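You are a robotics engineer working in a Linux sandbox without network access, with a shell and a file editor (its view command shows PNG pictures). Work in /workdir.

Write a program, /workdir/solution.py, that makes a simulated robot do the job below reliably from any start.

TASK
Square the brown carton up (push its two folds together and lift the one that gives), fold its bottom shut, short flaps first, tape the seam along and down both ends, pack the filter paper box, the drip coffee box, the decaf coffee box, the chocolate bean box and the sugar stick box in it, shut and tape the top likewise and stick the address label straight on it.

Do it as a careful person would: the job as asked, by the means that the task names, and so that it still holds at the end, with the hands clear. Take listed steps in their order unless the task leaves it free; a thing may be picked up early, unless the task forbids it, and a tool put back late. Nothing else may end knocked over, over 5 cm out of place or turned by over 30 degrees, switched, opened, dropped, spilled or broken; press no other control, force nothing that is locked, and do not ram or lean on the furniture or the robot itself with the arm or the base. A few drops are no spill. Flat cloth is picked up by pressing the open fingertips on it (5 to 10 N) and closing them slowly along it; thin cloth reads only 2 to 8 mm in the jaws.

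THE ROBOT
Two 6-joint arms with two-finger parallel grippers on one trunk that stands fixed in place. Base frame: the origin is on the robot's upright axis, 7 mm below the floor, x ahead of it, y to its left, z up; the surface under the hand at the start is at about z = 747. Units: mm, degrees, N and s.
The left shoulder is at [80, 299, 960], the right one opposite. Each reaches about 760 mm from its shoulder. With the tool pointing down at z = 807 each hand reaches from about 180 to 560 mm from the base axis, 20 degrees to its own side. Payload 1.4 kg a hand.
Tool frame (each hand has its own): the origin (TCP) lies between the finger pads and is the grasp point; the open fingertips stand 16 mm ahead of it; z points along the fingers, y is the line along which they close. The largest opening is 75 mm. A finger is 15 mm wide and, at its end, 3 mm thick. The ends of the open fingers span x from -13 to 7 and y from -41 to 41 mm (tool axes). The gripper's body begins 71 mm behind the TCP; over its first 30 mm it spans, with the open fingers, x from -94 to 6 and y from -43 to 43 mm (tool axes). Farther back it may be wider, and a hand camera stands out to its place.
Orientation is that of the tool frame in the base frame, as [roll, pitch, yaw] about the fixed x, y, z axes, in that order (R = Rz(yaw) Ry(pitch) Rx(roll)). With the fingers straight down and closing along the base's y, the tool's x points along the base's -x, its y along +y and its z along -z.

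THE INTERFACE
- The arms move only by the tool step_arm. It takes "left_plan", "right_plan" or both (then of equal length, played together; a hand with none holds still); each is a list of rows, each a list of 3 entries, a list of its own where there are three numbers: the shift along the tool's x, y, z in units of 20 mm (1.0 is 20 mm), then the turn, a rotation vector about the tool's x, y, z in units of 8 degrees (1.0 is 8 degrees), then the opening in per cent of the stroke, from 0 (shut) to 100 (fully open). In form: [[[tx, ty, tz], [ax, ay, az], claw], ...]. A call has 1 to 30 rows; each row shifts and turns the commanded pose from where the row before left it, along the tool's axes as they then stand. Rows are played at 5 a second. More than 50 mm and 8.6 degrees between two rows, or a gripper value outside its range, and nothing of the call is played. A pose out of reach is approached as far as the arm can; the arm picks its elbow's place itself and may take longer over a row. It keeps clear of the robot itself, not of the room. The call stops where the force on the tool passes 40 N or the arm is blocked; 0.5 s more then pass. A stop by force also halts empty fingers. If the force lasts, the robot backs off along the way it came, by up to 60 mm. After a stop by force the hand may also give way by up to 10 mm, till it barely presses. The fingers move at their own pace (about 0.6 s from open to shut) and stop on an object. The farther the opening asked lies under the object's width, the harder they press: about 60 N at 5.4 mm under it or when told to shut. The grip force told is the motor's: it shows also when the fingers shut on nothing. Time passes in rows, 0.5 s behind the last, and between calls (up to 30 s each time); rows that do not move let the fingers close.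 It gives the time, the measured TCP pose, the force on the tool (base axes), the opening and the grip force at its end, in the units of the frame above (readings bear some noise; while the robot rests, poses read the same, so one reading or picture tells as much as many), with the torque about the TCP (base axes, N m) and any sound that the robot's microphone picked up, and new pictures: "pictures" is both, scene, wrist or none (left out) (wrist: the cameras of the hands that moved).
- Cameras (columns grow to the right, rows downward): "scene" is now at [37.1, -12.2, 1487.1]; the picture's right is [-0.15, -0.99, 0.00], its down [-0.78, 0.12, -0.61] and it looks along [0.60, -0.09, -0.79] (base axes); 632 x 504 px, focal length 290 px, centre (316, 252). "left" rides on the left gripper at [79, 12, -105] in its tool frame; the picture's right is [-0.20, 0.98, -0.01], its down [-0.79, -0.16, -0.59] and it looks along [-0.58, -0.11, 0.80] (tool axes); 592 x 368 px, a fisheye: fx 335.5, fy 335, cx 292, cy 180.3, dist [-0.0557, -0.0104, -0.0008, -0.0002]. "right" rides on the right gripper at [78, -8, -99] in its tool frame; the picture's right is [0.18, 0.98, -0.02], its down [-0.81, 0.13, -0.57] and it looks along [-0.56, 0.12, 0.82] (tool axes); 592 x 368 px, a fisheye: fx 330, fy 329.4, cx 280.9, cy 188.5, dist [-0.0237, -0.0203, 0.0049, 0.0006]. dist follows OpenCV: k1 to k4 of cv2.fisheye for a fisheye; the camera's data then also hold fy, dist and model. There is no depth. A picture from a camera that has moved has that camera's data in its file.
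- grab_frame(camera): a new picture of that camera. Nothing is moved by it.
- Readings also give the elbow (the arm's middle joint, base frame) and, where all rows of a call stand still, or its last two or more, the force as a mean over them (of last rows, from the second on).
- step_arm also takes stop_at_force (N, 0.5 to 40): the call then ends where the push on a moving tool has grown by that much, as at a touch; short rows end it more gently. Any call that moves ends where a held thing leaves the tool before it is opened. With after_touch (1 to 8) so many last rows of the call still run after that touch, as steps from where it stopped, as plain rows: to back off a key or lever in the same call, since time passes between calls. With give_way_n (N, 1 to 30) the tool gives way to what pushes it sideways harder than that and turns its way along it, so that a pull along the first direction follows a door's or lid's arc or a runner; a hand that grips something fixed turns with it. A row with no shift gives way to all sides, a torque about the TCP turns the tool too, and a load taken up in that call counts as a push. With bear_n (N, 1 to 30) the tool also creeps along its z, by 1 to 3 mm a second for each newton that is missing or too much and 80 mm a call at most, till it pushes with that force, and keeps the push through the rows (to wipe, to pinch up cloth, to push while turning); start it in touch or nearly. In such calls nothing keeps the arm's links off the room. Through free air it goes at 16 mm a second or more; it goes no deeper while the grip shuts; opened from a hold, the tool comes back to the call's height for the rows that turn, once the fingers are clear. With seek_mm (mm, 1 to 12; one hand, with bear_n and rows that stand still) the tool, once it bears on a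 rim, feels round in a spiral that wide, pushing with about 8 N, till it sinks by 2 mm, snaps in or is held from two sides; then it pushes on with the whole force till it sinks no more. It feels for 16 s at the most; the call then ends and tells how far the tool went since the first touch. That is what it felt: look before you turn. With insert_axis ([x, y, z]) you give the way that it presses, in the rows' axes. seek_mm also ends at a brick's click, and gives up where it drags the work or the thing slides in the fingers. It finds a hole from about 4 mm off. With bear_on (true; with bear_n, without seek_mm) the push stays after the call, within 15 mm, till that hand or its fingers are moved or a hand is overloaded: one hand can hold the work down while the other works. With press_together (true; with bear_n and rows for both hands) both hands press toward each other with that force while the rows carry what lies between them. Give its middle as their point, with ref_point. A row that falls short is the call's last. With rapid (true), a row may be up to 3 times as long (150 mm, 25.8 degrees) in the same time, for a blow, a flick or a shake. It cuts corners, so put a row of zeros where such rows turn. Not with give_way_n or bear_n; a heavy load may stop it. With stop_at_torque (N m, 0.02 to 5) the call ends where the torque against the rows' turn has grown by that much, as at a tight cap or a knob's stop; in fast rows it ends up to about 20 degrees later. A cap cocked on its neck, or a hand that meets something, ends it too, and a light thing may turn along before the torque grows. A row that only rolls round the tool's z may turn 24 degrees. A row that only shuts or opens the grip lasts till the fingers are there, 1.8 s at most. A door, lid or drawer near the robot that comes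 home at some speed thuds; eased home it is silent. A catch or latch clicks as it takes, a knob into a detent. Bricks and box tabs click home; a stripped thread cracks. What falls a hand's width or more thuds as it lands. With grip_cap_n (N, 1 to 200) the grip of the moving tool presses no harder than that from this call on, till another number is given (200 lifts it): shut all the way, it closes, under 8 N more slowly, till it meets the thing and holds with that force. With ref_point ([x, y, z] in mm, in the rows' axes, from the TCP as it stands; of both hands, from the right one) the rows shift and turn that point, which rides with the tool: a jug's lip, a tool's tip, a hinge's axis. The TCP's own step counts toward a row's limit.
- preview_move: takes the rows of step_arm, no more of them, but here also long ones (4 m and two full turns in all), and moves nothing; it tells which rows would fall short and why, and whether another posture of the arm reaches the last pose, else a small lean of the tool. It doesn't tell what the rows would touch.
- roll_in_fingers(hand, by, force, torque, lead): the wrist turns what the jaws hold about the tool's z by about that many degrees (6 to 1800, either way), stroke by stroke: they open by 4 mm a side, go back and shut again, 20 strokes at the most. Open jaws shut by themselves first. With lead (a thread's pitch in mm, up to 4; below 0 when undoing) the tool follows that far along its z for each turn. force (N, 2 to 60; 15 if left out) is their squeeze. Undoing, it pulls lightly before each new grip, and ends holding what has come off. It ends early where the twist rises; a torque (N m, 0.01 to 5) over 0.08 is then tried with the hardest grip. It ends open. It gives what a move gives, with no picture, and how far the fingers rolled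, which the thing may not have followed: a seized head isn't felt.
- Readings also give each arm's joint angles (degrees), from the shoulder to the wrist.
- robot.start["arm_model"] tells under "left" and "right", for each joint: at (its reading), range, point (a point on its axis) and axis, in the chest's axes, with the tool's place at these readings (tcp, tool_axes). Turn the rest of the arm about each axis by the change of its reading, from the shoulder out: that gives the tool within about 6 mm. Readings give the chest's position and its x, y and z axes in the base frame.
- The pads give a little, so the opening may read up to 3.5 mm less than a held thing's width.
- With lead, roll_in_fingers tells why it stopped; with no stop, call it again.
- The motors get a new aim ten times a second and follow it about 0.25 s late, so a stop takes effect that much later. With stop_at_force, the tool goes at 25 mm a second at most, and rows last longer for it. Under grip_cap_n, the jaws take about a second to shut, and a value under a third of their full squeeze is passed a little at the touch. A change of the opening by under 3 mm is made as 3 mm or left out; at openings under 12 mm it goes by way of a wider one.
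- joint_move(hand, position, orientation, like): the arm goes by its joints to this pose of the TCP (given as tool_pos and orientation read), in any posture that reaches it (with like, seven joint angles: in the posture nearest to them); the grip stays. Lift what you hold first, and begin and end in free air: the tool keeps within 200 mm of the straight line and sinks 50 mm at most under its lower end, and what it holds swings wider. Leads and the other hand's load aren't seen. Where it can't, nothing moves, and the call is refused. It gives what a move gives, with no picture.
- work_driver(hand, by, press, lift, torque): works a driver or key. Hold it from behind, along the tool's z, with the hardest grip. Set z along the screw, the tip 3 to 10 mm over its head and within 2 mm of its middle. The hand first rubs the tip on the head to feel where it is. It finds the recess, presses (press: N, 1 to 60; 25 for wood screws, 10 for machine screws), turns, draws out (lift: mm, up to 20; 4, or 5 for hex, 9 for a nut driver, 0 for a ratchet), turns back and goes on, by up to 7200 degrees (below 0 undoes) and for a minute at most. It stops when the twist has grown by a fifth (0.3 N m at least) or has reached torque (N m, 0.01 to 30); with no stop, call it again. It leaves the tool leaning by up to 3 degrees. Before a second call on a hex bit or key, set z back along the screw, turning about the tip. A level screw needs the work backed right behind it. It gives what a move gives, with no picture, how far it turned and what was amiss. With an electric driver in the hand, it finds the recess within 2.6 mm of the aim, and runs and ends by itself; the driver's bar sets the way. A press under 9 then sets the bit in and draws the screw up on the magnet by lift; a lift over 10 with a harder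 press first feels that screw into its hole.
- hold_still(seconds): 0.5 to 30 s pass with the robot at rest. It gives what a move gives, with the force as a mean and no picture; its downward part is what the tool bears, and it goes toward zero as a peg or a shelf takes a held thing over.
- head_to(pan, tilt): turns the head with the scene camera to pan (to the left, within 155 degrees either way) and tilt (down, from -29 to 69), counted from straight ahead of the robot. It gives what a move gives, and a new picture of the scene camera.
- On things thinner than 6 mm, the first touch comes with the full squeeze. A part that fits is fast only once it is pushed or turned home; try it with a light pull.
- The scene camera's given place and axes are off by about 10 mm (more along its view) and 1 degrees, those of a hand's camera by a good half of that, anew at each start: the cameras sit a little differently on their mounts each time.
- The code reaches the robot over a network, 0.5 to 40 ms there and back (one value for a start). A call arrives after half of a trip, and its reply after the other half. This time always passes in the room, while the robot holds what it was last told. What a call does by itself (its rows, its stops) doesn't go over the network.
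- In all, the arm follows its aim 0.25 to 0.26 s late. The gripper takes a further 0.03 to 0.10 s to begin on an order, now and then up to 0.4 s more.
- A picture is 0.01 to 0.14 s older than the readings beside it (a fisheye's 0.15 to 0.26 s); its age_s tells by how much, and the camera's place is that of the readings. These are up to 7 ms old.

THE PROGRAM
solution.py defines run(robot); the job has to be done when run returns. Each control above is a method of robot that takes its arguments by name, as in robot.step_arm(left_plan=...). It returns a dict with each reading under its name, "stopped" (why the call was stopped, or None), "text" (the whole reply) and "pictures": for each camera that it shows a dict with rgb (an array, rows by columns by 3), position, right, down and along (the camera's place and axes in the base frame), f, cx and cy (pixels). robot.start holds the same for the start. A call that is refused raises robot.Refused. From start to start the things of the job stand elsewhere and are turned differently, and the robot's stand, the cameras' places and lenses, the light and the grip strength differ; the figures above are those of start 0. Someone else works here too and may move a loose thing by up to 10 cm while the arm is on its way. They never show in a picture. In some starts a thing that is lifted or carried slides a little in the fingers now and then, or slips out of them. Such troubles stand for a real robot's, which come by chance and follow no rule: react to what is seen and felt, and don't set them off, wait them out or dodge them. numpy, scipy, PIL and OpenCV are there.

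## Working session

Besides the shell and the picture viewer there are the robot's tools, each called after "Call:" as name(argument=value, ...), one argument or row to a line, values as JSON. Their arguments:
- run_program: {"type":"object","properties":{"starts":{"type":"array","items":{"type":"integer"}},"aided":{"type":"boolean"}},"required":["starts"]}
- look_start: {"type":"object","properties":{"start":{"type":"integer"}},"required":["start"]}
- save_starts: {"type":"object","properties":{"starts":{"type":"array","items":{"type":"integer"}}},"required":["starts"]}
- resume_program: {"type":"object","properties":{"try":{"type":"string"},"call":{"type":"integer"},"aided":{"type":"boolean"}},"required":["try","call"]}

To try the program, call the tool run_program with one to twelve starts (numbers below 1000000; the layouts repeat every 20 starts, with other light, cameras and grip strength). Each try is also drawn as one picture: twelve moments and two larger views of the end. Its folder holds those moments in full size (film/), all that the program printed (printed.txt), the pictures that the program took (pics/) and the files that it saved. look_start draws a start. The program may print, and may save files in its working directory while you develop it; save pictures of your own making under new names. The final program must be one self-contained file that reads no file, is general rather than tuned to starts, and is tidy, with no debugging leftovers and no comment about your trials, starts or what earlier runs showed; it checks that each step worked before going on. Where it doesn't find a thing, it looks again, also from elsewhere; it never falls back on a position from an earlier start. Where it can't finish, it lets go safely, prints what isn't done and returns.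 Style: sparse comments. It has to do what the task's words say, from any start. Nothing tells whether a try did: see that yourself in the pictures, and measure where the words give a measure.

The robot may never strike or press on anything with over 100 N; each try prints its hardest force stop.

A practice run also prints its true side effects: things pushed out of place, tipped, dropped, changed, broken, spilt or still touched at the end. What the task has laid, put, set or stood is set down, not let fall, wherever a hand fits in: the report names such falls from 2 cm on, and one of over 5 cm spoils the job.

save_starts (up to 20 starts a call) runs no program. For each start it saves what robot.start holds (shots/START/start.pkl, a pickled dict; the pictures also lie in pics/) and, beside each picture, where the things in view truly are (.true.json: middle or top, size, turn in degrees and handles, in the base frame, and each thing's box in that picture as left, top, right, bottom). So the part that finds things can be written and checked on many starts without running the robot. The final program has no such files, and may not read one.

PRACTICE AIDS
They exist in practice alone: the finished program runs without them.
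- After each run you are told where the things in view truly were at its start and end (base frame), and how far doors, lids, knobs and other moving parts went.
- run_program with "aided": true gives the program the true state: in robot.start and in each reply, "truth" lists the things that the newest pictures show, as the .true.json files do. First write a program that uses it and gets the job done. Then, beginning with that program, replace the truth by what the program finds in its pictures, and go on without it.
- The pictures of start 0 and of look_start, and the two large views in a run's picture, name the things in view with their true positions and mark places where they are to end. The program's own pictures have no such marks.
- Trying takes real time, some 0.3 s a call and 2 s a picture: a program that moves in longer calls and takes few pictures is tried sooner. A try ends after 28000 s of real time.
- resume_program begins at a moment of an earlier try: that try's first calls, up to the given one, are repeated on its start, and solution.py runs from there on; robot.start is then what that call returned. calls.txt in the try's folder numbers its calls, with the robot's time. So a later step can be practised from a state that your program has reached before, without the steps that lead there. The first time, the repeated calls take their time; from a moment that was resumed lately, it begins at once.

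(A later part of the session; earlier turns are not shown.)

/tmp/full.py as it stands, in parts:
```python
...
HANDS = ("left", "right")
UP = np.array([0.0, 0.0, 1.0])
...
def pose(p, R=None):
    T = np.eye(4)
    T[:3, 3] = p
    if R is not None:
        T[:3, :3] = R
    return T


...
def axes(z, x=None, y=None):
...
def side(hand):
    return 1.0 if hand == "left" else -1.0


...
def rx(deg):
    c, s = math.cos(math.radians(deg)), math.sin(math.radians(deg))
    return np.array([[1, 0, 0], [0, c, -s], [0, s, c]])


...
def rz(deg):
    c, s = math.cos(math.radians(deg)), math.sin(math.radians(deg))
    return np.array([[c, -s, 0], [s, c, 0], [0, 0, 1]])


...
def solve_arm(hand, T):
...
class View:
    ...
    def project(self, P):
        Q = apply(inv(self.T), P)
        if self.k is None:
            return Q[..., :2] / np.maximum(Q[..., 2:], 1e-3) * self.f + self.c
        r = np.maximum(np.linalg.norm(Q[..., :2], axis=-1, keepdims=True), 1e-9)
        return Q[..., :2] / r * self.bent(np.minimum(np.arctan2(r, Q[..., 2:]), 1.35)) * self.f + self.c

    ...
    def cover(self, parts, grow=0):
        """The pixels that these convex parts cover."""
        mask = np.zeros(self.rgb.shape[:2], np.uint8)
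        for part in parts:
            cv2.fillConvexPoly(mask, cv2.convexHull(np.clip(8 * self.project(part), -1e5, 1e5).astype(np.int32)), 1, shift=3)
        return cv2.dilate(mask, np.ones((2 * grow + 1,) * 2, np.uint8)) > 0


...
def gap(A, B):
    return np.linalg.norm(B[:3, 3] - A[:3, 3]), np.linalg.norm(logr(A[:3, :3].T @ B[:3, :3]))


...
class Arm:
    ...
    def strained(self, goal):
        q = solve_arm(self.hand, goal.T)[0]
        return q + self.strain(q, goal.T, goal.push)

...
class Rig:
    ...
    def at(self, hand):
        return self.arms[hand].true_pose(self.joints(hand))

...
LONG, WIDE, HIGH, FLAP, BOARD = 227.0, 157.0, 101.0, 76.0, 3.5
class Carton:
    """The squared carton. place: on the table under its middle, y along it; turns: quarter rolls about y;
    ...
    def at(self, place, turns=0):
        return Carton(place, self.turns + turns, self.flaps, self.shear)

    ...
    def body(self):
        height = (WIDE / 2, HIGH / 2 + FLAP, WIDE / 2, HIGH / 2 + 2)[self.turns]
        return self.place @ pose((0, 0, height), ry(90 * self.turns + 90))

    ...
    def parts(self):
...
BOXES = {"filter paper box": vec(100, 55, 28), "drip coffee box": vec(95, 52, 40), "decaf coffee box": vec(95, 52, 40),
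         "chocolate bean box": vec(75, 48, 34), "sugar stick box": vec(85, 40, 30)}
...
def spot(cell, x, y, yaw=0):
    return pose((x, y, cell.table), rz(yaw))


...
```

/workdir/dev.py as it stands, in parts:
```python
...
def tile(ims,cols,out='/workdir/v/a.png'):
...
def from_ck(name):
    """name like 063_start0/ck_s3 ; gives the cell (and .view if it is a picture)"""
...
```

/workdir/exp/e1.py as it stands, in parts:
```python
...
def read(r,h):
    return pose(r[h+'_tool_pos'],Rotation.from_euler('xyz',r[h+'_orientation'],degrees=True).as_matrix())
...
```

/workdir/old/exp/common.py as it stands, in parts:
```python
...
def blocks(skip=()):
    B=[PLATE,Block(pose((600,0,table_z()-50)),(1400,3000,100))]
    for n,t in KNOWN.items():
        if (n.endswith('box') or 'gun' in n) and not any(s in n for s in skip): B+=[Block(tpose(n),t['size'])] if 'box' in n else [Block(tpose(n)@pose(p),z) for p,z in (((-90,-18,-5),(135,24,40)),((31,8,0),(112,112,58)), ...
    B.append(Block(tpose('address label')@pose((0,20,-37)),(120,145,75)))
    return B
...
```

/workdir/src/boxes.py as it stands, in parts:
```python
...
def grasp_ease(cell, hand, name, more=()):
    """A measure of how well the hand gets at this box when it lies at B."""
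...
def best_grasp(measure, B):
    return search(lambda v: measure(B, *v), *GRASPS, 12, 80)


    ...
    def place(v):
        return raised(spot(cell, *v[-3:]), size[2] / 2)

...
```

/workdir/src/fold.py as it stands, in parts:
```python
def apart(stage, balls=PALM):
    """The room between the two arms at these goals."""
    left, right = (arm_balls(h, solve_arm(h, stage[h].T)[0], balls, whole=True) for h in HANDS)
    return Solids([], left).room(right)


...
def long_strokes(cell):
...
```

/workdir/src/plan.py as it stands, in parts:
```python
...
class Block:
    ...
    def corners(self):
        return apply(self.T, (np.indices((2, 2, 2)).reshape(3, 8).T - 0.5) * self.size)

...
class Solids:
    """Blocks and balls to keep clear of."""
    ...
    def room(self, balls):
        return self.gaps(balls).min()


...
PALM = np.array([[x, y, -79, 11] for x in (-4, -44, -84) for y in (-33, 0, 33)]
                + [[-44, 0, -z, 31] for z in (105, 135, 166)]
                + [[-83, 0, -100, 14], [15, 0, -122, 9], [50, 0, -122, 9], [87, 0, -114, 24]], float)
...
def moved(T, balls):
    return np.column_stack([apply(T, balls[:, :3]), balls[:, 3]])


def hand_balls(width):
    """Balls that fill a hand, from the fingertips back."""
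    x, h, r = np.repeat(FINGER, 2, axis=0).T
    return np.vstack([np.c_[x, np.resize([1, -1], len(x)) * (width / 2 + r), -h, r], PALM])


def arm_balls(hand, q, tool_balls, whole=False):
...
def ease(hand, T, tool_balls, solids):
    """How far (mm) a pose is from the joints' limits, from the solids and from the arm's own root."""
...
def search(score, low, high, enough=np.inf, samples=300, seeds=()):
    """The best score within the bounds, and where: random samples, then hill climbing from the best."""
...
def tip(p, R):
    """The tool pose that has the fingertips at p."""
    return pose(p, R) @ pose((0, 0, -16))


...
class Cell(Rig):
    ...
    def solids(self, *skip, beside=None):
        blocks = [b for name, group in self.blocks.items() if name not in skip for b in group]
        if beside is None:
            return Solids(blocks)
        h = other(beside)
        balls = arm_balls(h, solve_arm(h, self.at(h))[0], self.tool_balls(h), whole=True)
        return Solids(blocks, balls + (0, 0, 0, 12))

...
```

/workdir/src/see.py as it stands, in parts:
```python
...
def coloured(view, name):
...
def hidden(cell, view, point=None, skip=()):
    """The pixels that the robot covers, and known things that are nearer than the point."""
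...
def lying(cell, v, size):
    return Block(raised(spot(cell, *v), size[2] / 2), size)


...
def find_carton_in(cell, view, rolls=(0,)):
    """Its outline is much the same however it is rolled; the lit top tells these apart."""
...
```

View /workdir/v/a.png

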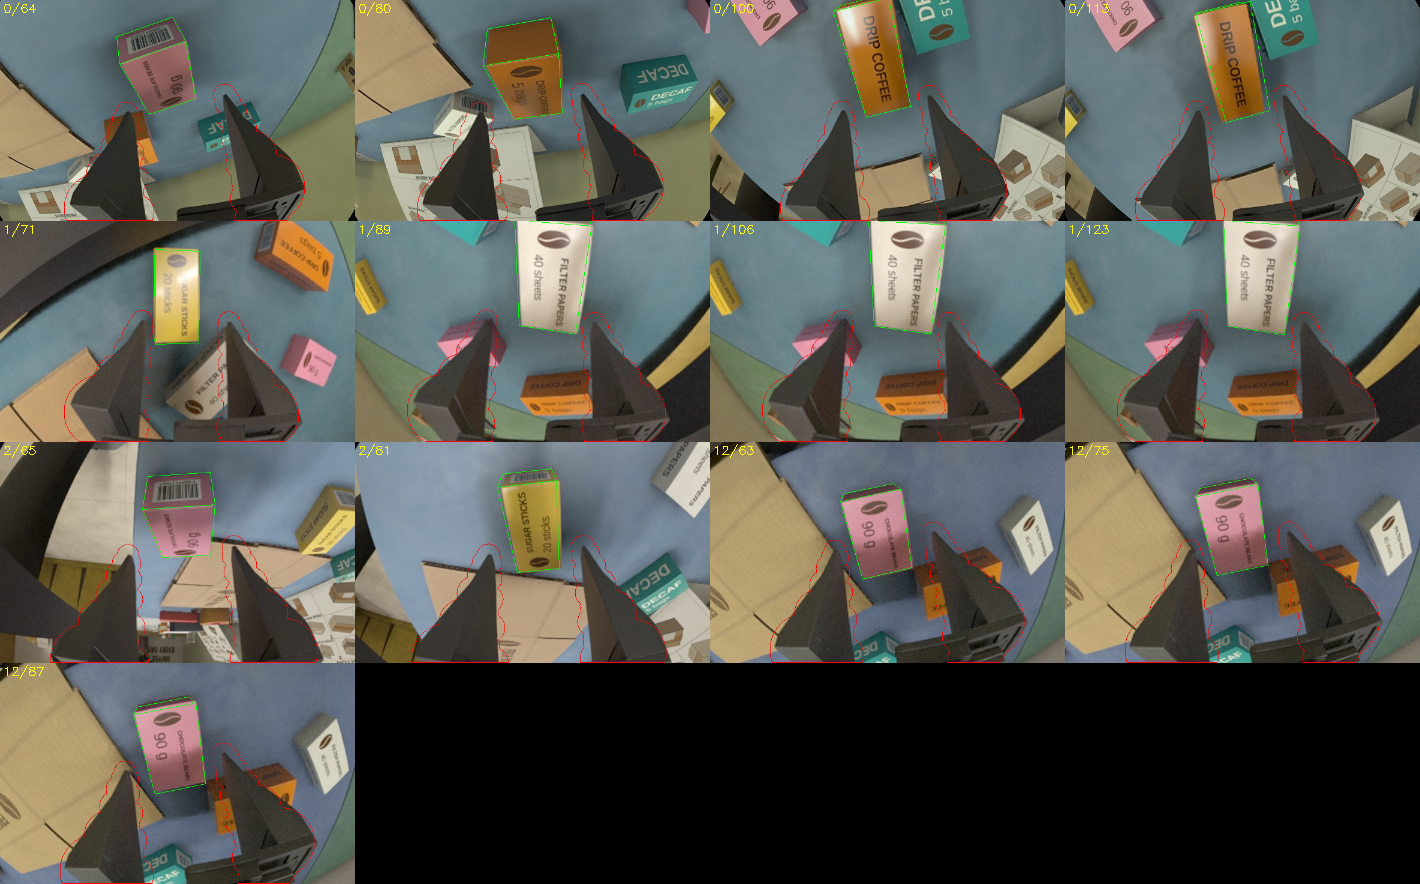

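```bash
cd /workdir && grep -E '^\(|heard|TROUBLE|^wall' runs/066_start2/log.txt | sed -E 's/ +/ /g; s/\[ /[/g; s/\. /,/g; s/\.\]/]/g; s/heard: //; s/rip, /r/g' | cut -c1-90 | tr '\n' '|' | sed 's/TROUBLE[^|]*/\n\n/g' | cut -c1-2300
```

```text
|(-130.5, -48) [5,-1,3] [0,0,0] [0,0,0] [-1,1,-6]|(-130.5, -48) [3,-0,3] [-0,1.2 -1.2] [0,0,0] [0,1,-4]| !call 271 rip|(-125.5, -48) [10,1,4] [0,1.2 -1.2] [0,0,0] [-1,5,-6]|(-125.5, -48) [1,1,4] [0,1.2 -1.2] [10,0,0] [-1,6,-5]| !call 273 rip|(-125.5, -30) [-0,-3,4] [0,1.2 -1.2] [11,0,0] [1,4,-4]| !call 274 rip|(-125.5, -12) [0,-4,3] [0,1.2 -1.2] [11,0,0] [0,4,-6]|(-127.5, -5) [-1,-3,-0] [0,1.2 -1.2] [11,0,0] [0,2,-5]|(-126.5, 18.0) [8,-2,3] [0,1.2 -1.2] [11,0,0] [-0,2,-5]|(-126.5, 18.0) [1,-2,3] [-1,2.4 -2.4] [11,0,0] [0,1,-4]|(-108.5, 18.0) [-0,-4,-1] [-1,2.4 -2.4] [11,0,0] [-1,1,-4]|(-108.5, 18.0) [-0,-4,-2] [-1.6 3.6 -3.6] [11,0,0] [-2,1,-5]|(-108.5, 12.0) [-2,-4,-2] [-1.6 3.6 0,] [11,0,0] [0,0,-2]| !call 281 rip|(-85, 12.0) [-11,-3,0] [-1.6 3.6 0,] [11,0,-2] [-1,1,-2]|(-85, 12.0) [-6,-3,0] [-1,3.5 0,] [11,0,-1] [1,1,-2]|(-60, 12.0) [-1,-1,0] [-1,3.5 0,] [11,0,-1] [-1,2,-2]| !call 284 rip|(0, 12.0) [14,6,-2] [-1,3.5 0,] [11,0,-1] [-1,1,-3]|(0, 12.0) [11,4,-0] [-1.7 3.2 0,] [11,0,-3] [0,0,-2]|(0, 12.0) [5,2,-0] [-2.3 3,0,] [11,0,-3] [1,0,-2]| !call 289 snap|(55, 12.0) [2,6,-3] [-2.3 3,0,] [11,0,-3] [-0,1,0]| !call 290 rrip|(85, 12.0) [1,10,-3] [-2.3 3,0,] [11,0,-6] [-1,3,-0]|(85, 12.0) [3,7,0] [-1.5 1.8 0,] [11,0,-9] [-1,1,1]|(104.5, 12.0) [8,4,-30] [-1.5 1.8 0,] [11,0,-9] [-1,2,-3]|

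| !call 293 snap|(-130.5, -48) [4,-0,3] [0,0,0] [0,0,0] [-2,0,-4]|(-130.5, -48) [5,-1,2] [-0,1.2 -1.2] [0,0,0] [-1,-0,-4]|(-130.5, -48) [3,-1,0] [-0.1 2.4 -2.4] [0,0,0] [-2,1,-4]| !call 356 rip|(-125.5, -48) [5,-1,1] [0,2.4 -2.4] [0,0,0] [-1,6,-5]|(-125.5, -48) [0,-2,1] [0,2.4 -2.4] [5,0,0] [-1,6,-5]| !call 358 rip|(-125.5, -30) [-0,-5,-1] [0,2.4 -2.4] [6,0,0] [0,5,-5]| !call 359 rip|(-125.5, -12) [-0,-4,-1] [0,2.4 -2.4] [6,0,0] [-0,4,-6]|(-127.5, -5) [-2,-5,-4] [0,2.4 -2.4] [6,0,0] [-1,1,-4]|(-126.5, 18.0) [9,-3,-4] [0,2.4 -2.4] [6,0,0] [-1,1,-5]|(-126.5, 18.0) [3,-3,-4] [-0.9 3.6 -3,] [6,0,0] [-0,-0,-5]|(-126.5, 18.0) [-0,-2,-3] [-1.2 4.1 -2.9] [6,0,0] [-1,-0,-5]|(-108.5, 18.0) [3,1,-1] [-1.2 4.1 -2.9] [6,0,0] [-1,1,-4]|(-108.5, 12.0) [3,-1,-1] [-1.2 4.1 0,] [6,0,0] [1,1,-2]|(-85, 12.0) [-2,-0,-0] [-1.2 4.1 0,] [6,0,-1] [-1,2,-2]|(-60, 12.0) [-2,-0,-0] [-1.2 4.1 0,] [6,0,-1] [-1,1,-3]| !call 368 snap, rip|(0, 12.0) [10,7,-2] [-1.2 4.1 0,] [6,0,-1] [0,2,-2]|(0, 12.0) [7,5,-0] [-1.6 3.3 0,] [6,0,-3] [-0,1,-1]| !call 372 snap, rip|(55, 12.0) [7,10,-3] [-1.6 3.3 0,] [6,0,-3] [-1,2,-1]| !call 373 rip|(55, 12.0) [6,8,-0] [-1.7 2.1 0,] [6,0,-6] [0,0,0]| !call 374 rrip|(85, 12.0) [2,6,-1] [-1.7 2.1 0,] [6,0,-6] [-1,2,1]|(104.5, 12.0) [6,5,-28] [-1.7 2.1 0,] [6,0,-7] [0,-2,-4]|

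| !call 376 snap|(-130.5, -48) [4,1,3] [0,0,0] [0,0,0] [-0,-0,-5]| !call 435 rip|(-125.5, -48) [6,1,4] [0,0,0] [0,0,0] [-0,5,-5]|(-125.5, -48) [0,1,5] [0,0,0] [6,0,0] [-1,6,-5]| !call 437 rip|(-125.5, -30) [-0,-1,6] [0,0,0] [7,0,0] [1,3,-7]| !call 438 rip|(-125.5, -12) [-0,-1,5] [0,0,0] [7,0,0] [1,4,-5]|(-127.5, -5) [-1,-1,2] [0,0,0] [7,0,0] [0,2,-5]|(-126.5, 18.0) [4,-3,2] [0,0,0] [7,0,0] [0,1,-4]|(-126.5, 18.0) [-1,-4,0] [-0.8 1.2 -1.2] [7,0,0] [-1,0,-5]|(-108.5, 18.0) [-1,-4,-1] [-0.8 1.2 -1.2] [7,0,0] [-1,0,-4]|(-108.5, 18.0) [-3,-4,-0] [-1.4 2.4 -2.4] [7,0,0] [-1,1,-5]| !call 444 rip|(-108.5, 12.0) [-4,-6,-3] [-1.4 2.4 0,] [7,0,0] [-1,2,0]|(-108.5, 12.0) [-4,-5,-0] [-1.4 2.4 0,] [7,0,-3] [-0,0,0]|(-85, 12.0) [-15,-5,0] [-1.4 2.4 0,] [7,0,-3] [-2,1,-2]| !call 447 rip|(-85, 12.0) [-5,-3,0] [-0.5 2.4 0,] [7,0,-3] [-1,1,-1]| !call 448 rip|(-60, 12.0) [-1,-2,-0] [-0.5 2.4 0,] [7,0,-3] [-0,2,-0]| !call 451 rrip|(0, 12.0) [12,2,-2] [-0.5 2.4 0,] [7,0,-3] [-0,2,-1]|(0, 12.0) [10,3,0] [-1.5 2.9 0,] [7,0,-5] [1,-1,-0]| !call 453 rip|(55, 12.0) [7,7,-3] [-1.5 2.9 0,] [7,0,-4] [-1,2,1]| !call 454 rrip|(85, 12.0) [5,10,-1] [-1.5 2.9 0,] [7,0,-7] [-1,2,1]|(85, 12.0) [4,7,0] [-1.5 1.8 0,] [7,0,-8] [-1,2,1]|(104.5, 12.0) [4,3,-33] [-1.5 1.8 0,] [7,0,-8] [-1,2,-4]|

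| !call 457 snap|
```

```bash
cd /workdir && cat > /tmp/a.py <<'E'
exec(open('/workdir/dev.py').read())
ims=[]
L=sorted(int(f.split('_v')[1][:-4]) for f in glob.glob(f'runs/066_start2/ck_v*.pkl'));print(L[-30:])
for n in (226,235,321,404,L[-1]):
    c=from_ck(f'066_start2/ck_v{n}');v=c.view
    k=find_carton_in(c,v) if n<410 else c.carton
    P=v.project(k.body[:3,3]);z=3.0;A=np.array([[z,0,210-z*P[0]],[0,z,170-z*P[1]]])
    im=cv2.warpAffine((255*(v.rgb/255.)**0.8).astype(np.uint8),A,(420,300),flags=cv2.INTER_CUBIC)
    for p in k.parts()[:5]: cv2.polylines(im,[cv2.convexHull((v.project(p)*z+A[:,2]).round().astype(np.int32))],True,(0,255,0))
    if n<410: ims.append(im)
ims.append(np.array(Image.open(sorted(glob.glob('runs/066_start2/film/*'))[-1]).convert('RGB').crop((140,150,280,250)).resize((420,300),Image.BICUBIC)))
tile(ims,3)
E
python3 /tmp/a.py | head -30
```

```text
[262, 267, 298, 299, 308, 309, 321, 322, 324, 336, 337, 346, 347, 351, 381, 382, 392, 393, 404, 405, 407, 416, 417, 427, 428, 432, 461, 462, 472, 473]
  fit 1 [482. 128.   2.   0.  90.  64.] 0.89 0.0 0.9
  fit 1 [430. 131.   0.   0.  90.  90.] 0.91 0.0 0.84
  fit 1 [429. 135.   2.   0.  90.  90.] 0.91 0.0 0.96
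  fit 1 [429. 144.   2.  -0.  90.  90.] 0.91 0.0 0.97
```

View /workdir/v/a.png

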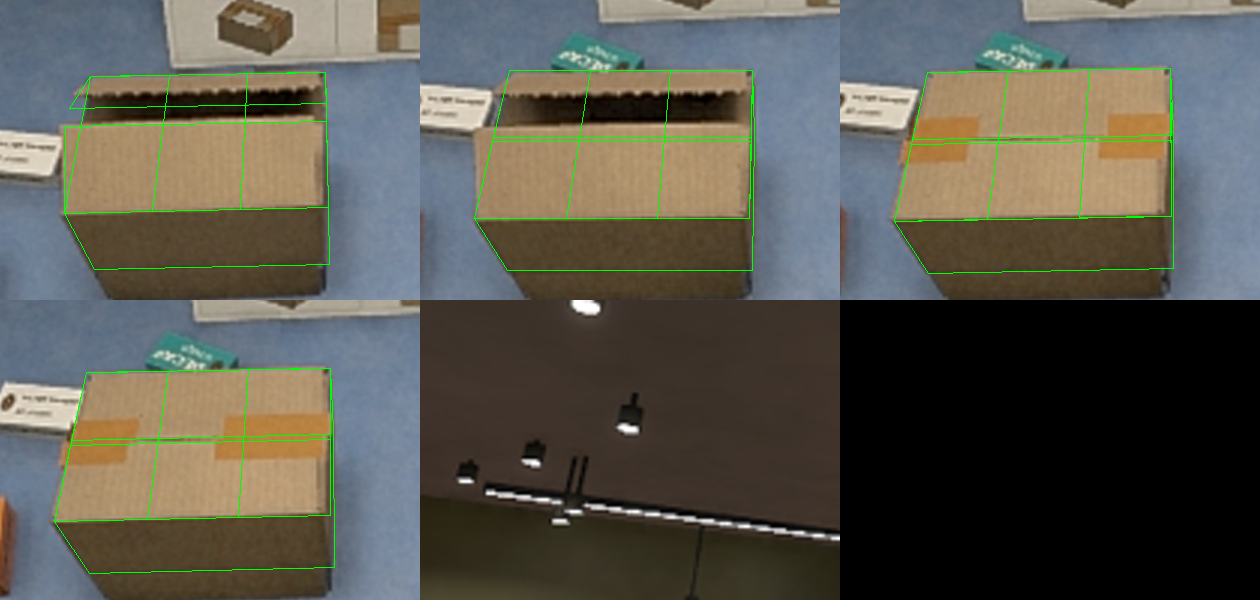

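```bash
cd /workdir
cat > /tmp/a.py <<'E'
exec(open('/workdir/dev.py').read())
c=from_ck('066_start2/ck_v215')
c.blocks={k:v for k,v in c.blocks.items() if k in('trunk','table','carton')}
S=long_strokes(c)
for a,f in ((-22,0),(0,0),(10,3),(25,5),(45,5),(70,5),(92,6)):
    st={h:S[h](a,f) for h in HANDS}
    l,r=(arm_balls(h,c.arms[h].strained(st[h]),PALM,True) for h in HANDS)
    l2,r2=(arm_balls(h,c.arms[h].strained(st[h]),hand_balls(st[h].width),True) for h in HANDS)
    print(a,round(apart(st)),round(Solids([],l).room(r)),round(Solids([],l2).room(r2)))
balls=hand_balls(0)
for turns,height in ((0,110),(1,125),(3,85)):
  print('turns',turns)
  for x in (340,400,460,520,570):
    row=''
    for y in (-40,30,100,170,240):
      k=Carton(spot(c,x,y,0),turns);own=Solids([k.block]);solids=c.solids('carton');row+=' |'
      for h in HANDS:
        s=side(h)
        def score(v):
            T=k.place@tip((0,s*LONG/2,height),rz(v[0])@rx(s*v[1])@axes((0,-s,0),x=UP)@rz(v[2]))
            return min(5*own.room(moved(T,balls[12:])),ease(h,T,balls,solids),ease(h,pose((0,s*20,0))@T,balls,solids))
        val,v=search(score,(-35,-10,-180),(35,13,180),25,60);row+='%4d'%val
    print(x,row)
E
python3 /tmp/a.py | head -40
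```

```text
flap 0 25 [-9. 15. 50.  0.]
flap 180 25 [64. 60.]
-22 20 20 20
0 21 21 21
10 24 26 26
25 30 36 36
45 39 45 37
70 44 45 27
92 42 51 39
turns 0
340  |  40  39 |  39  31 |  32  40 |  25  55 |  27  55
400  |  52  39 |  39  31 |  48  34 |  36  55 |  43  67
460  |  48  48 |  55  48 |  55  48 |  38  49 |  36  59
520  |  70  48 |  84  48 |  61  48 |  42  48 |  36  56
570  |  83  48 |  84  48 |  66  48 |  47  56 |  37  50
turns 1
340  |  43  41 |  39  43 |  40  46 |  25  66 |  30  70
400  |  52  45 |  47  44 |  48  46 |  40  56 |  43  70
460  |  48  54 |  64  54 |  55  54 |  40  54 |  36  68
520  |  77  54 |  87  54 |  61  54 |  43  54 |  40  61
570  |  87  54 |  89  54 |  66  54 |  47  56 |  39  55
turns 3
340  |  40  30 |  39  26 |  28  31 |  27  35 |  25  49
400  |  39  34 |  39  26 |  48  33 |  36  48 |  43  54
460  |  39  37 |  42  26 |  55  30 |  38  39 |  36  59
520  |  59  37 |  59  37 |  59  34 |  42  35 |  36  51
570  |  59  38 |  59  38 |  59  38 |  47  46 |  37  44
```

```bash
cd /workdir && cat > /tmp/a.py <<'E'
exec(open('/workdir/dev.py').read())
c=from_ck('066_start2/ck_v161')
c.blocks={k:v for k,v in c.blocks.items() if k in('trunk','table','carton')}
for turns in (1,3):
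  c.carton.turns=turns
  S=long_strokes(c)
  for a,f in ((-22,0),(0,0),(25,5),(70,5),(92,6)):
    st={h:S[h](a,f) for h in HANDS}
    l,r=(arm_balls(h,c.arms[h].strained(st[h]),PALM,True) for h in HANDS)
    D=cdist(l[:,:3],r[:,:3])-l[:,3:]-r[:,3];i,j=np.unravel_index(D.argmin(),D.shape)
    print(a,round(D.min()),i,l[i].round(),j,r[j].round(),solve_arm('left',st['left'].T)[0].round())
E
python3 /tmp/a.py | head -40
```

```text
flap 0 25 [-8. 15. 50.  0.]
flap 180 25 [62. 60.]
-22 8 23 [ 275.  274. 1144.   50.] 17 [ 239.  189. 1138.   34.] [  8.  47.  50.  68.  41. -79.]
0 8 23 [ 252.  275. 1165.   50.] 17 [ 263.  186. 1146.   34.] [  8.  40.  60.  64.  41. -78.]
25 26 23 [ 253.  273. 1164.   50.] 17 [ 303.  179. 1138.   34.] [  8.  39.  60.  70.  41. -78.]
70 43 3 [ 464.  173. 1017.   11.] 8 [ 400.  162. 1022.   11.] [  8.  43.  62.  77.  39. -78.]
92 47 23 [ 282.  271. 1137.   50.] 17 [ 334.  180. 1058.   34.] [  8.  47.  60.  79.  38. -78.]
flap 0 25 [-8. 15. 50.  0.]
flap 180 25 [79. 60.]
-22 42 25 [ 182.  286. 1052.   44.] 17 [ 197.  168. 1034.   34.] [  8.  47.  67.  51.  41. -79.]
0 56 25 [ 172.  287. 1061.   44.] 17 [ 219.  163. 1042.   34.] [  8.  41.  75.  48.  41. -78.]
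25 74 24 [ 216.  279. 1110.   44.] 17 [ 256.  154. 1032.   34.] [  8.  41.  75.  54.  41. -78.]
70 59 3 [460. 174. 942.  11.] 8 [381. 160. 941.  11.] [  8.  45.  75.  61.  39. -78.]
92 54 3 [471. 175. 917.  11.] 8 [397. 159. 914.  11.] [  8.  50.  71.  65.  38. -78.]
```

```bash
cd /workdir && cat ed.py; cat > /tmp/a.py <<'E'
exec(open('/workdir/dev.py').read())
c=from_ck('066_start2/ck_v161')
c.blocks={k:v for k,v in c.blocks.items() if k in('trunk','table')}
for name in ('filter paper box','chocolate bean box'):
  c.blocks[name]=[lying(c,(0,0,0),BOXES[name])];m=grasp_ease(c,'left',name)
  for phi in (0,20,40,55,70,80,90):
    r=720
    while best_grasp(m,lying(c,(60+r,300,phi),BOXES[name]).T)[0]<5: r-=15
    print(phi,r,end=' | ')
  print()
# hover check numbers
for s in (0,1,2,12):
    for f in sorted(glob.glob(f'runs/066_start{s}/ck_v*.pkl'),key=lambda f:int(f.split('_v')[1][:-4])):
        n=int(f.split('_v')[1][:-4])
        if s==2 and n>92: break
        c=from_ck(f[5:-4]);v=c.view
        if v.camera!='left': continue
        name=min(BOXES,key=lambda n:gap(c.blocks[n][0].T,c.at('left'))[0] if n in c.blocks else 1e9)
        own=coloured(v,name);bare=np.abs(v.tint/v.white[2]-1)<0.45;free=~hidden(c,v);b=c.blocks[name][0];row=''
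        for d in ((0,0),(8,0),(-8,0),(0,6),(0,-6),(20,0),(-20,0)):
            o=v.cover([Block(b.T@pose((*d,0)),b.size-(5,5,0)).corners()])&free
            ring=v.cover([Block(b.T@pose((*d,0)),b.size+(25,25,0)).corners()])&free&~v.cover([Block(b.T@pose((*d,0)),b.size+(5,5,0)).corners()])
            row+=' |%3d %2d %2d'%(100*own[o].mean(),100*bare[o].mean(),100*own[ring].sum()/o.sum())
        print(s,n,name[:5],row)
E
python3 /tmp/a.py | head -40
```

```text
def sub(p,*pairs):
    p='/workdir/'+(p if '/' in p or '.' in p else 'src/%s.py'%p);s=open(p).read()
    for a,b in zip(pairs[::2],pairs[1::2]):
        assert a in s,a
        s=s.replace(a,b)
    open(p,'w').write(s)
def put(p,name,text):
    import re
    p='/workdir/'+(p if '/' in p or '.' in p else 'src/%s.py'%p);s=open(p).read()
    m=re.search(r'^(def|class) %s\b.*?(?=^\S|\Z)'%name,s,re.S|re.M)
    assert m,name
    s=s[:m.start()]+(text.strip('\n')+'\n\n\n' if text else '')+s[m.end():]
    open(p,'w').write(s.rstrip('\n')+'\n')
0 705 | 20 705 | 40 690 | 55 660 | 70 615 | 80 585 | 90 570 | 
0 705 | 20 705 | 40 690 | 55 660 | 70 615 | 80 585 | 90 570 | 
0 64 choco  | 80  0  0 | 81  2  5 | 75  7  3 | 74  5  6 | 72  7  9 | 85  9  5 | 62 22  4
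0 80 drip   | 98  0  0 | 96  0  3 | 89  7  1 | 93  2  1 | 88  7  9 | 92  4 12 | 75 21  3
0 100 drip   | 74  0  0 | 71  0  3 | 73  3  2 | 60  8 12 | 73  3  4 | 68  1 10 | 72 12  4
0 113 drip   | 81  0  1 | 75  5  4 | 77  5  4 | 75  0  1 | 72 10  9 | 72  7 10 | 71 14  8
1 71 sugar  | 46  0  0 | 45  6  5 | 40  3  5 | 40  7  6 | 43  4  4 | 43 16  3 | 25 10 13
1 89 filte  | 90  0  0 | 90  0  2 | 85  3  2 | 81  8 12 | 88  1  3 | 91  0  8 | 80 11 11
1 106 filte  | 89  0  0 | 90  0  2 | 85  3  2 | 81  7 11 | 86  1  3 | 90  0  7 | 79 10 11
1 123 filte  | 88  0  0 | 89  0  1 | 83  3  3 | 82  5  8 | 82  3  6 | 89  0  7 | 78 10 11
2 65 choco  | 78  0  0 | 78  0  5 | 72  7  2 | 69  7  8 | 73  3  5 | 83  2  7 | 57 23  4
2 81 sugar  | 84  0  0 | 89  1  0 | 75  7  2 | 82  1  1 | 69 12 14 | 82  3 11 | 63 22  4
12 63 choco  | 96  0  0 | 92  3  7 | 88  7  7 | 93  2  7 | 88  7 12 | 83 14 15 | 73 22 11
12 75 choco  | 96  0  0 | 90  5  9 | 90  5  5 | 90  5  9 | 90  5  9 | 82 16 14 | 75 21 10
12 87 choco  | 96  0  0 | 89  6 10 | 91  3  4 | 91  3  7 | 89  6 11 | 81 17 14 | 76 19 10
```

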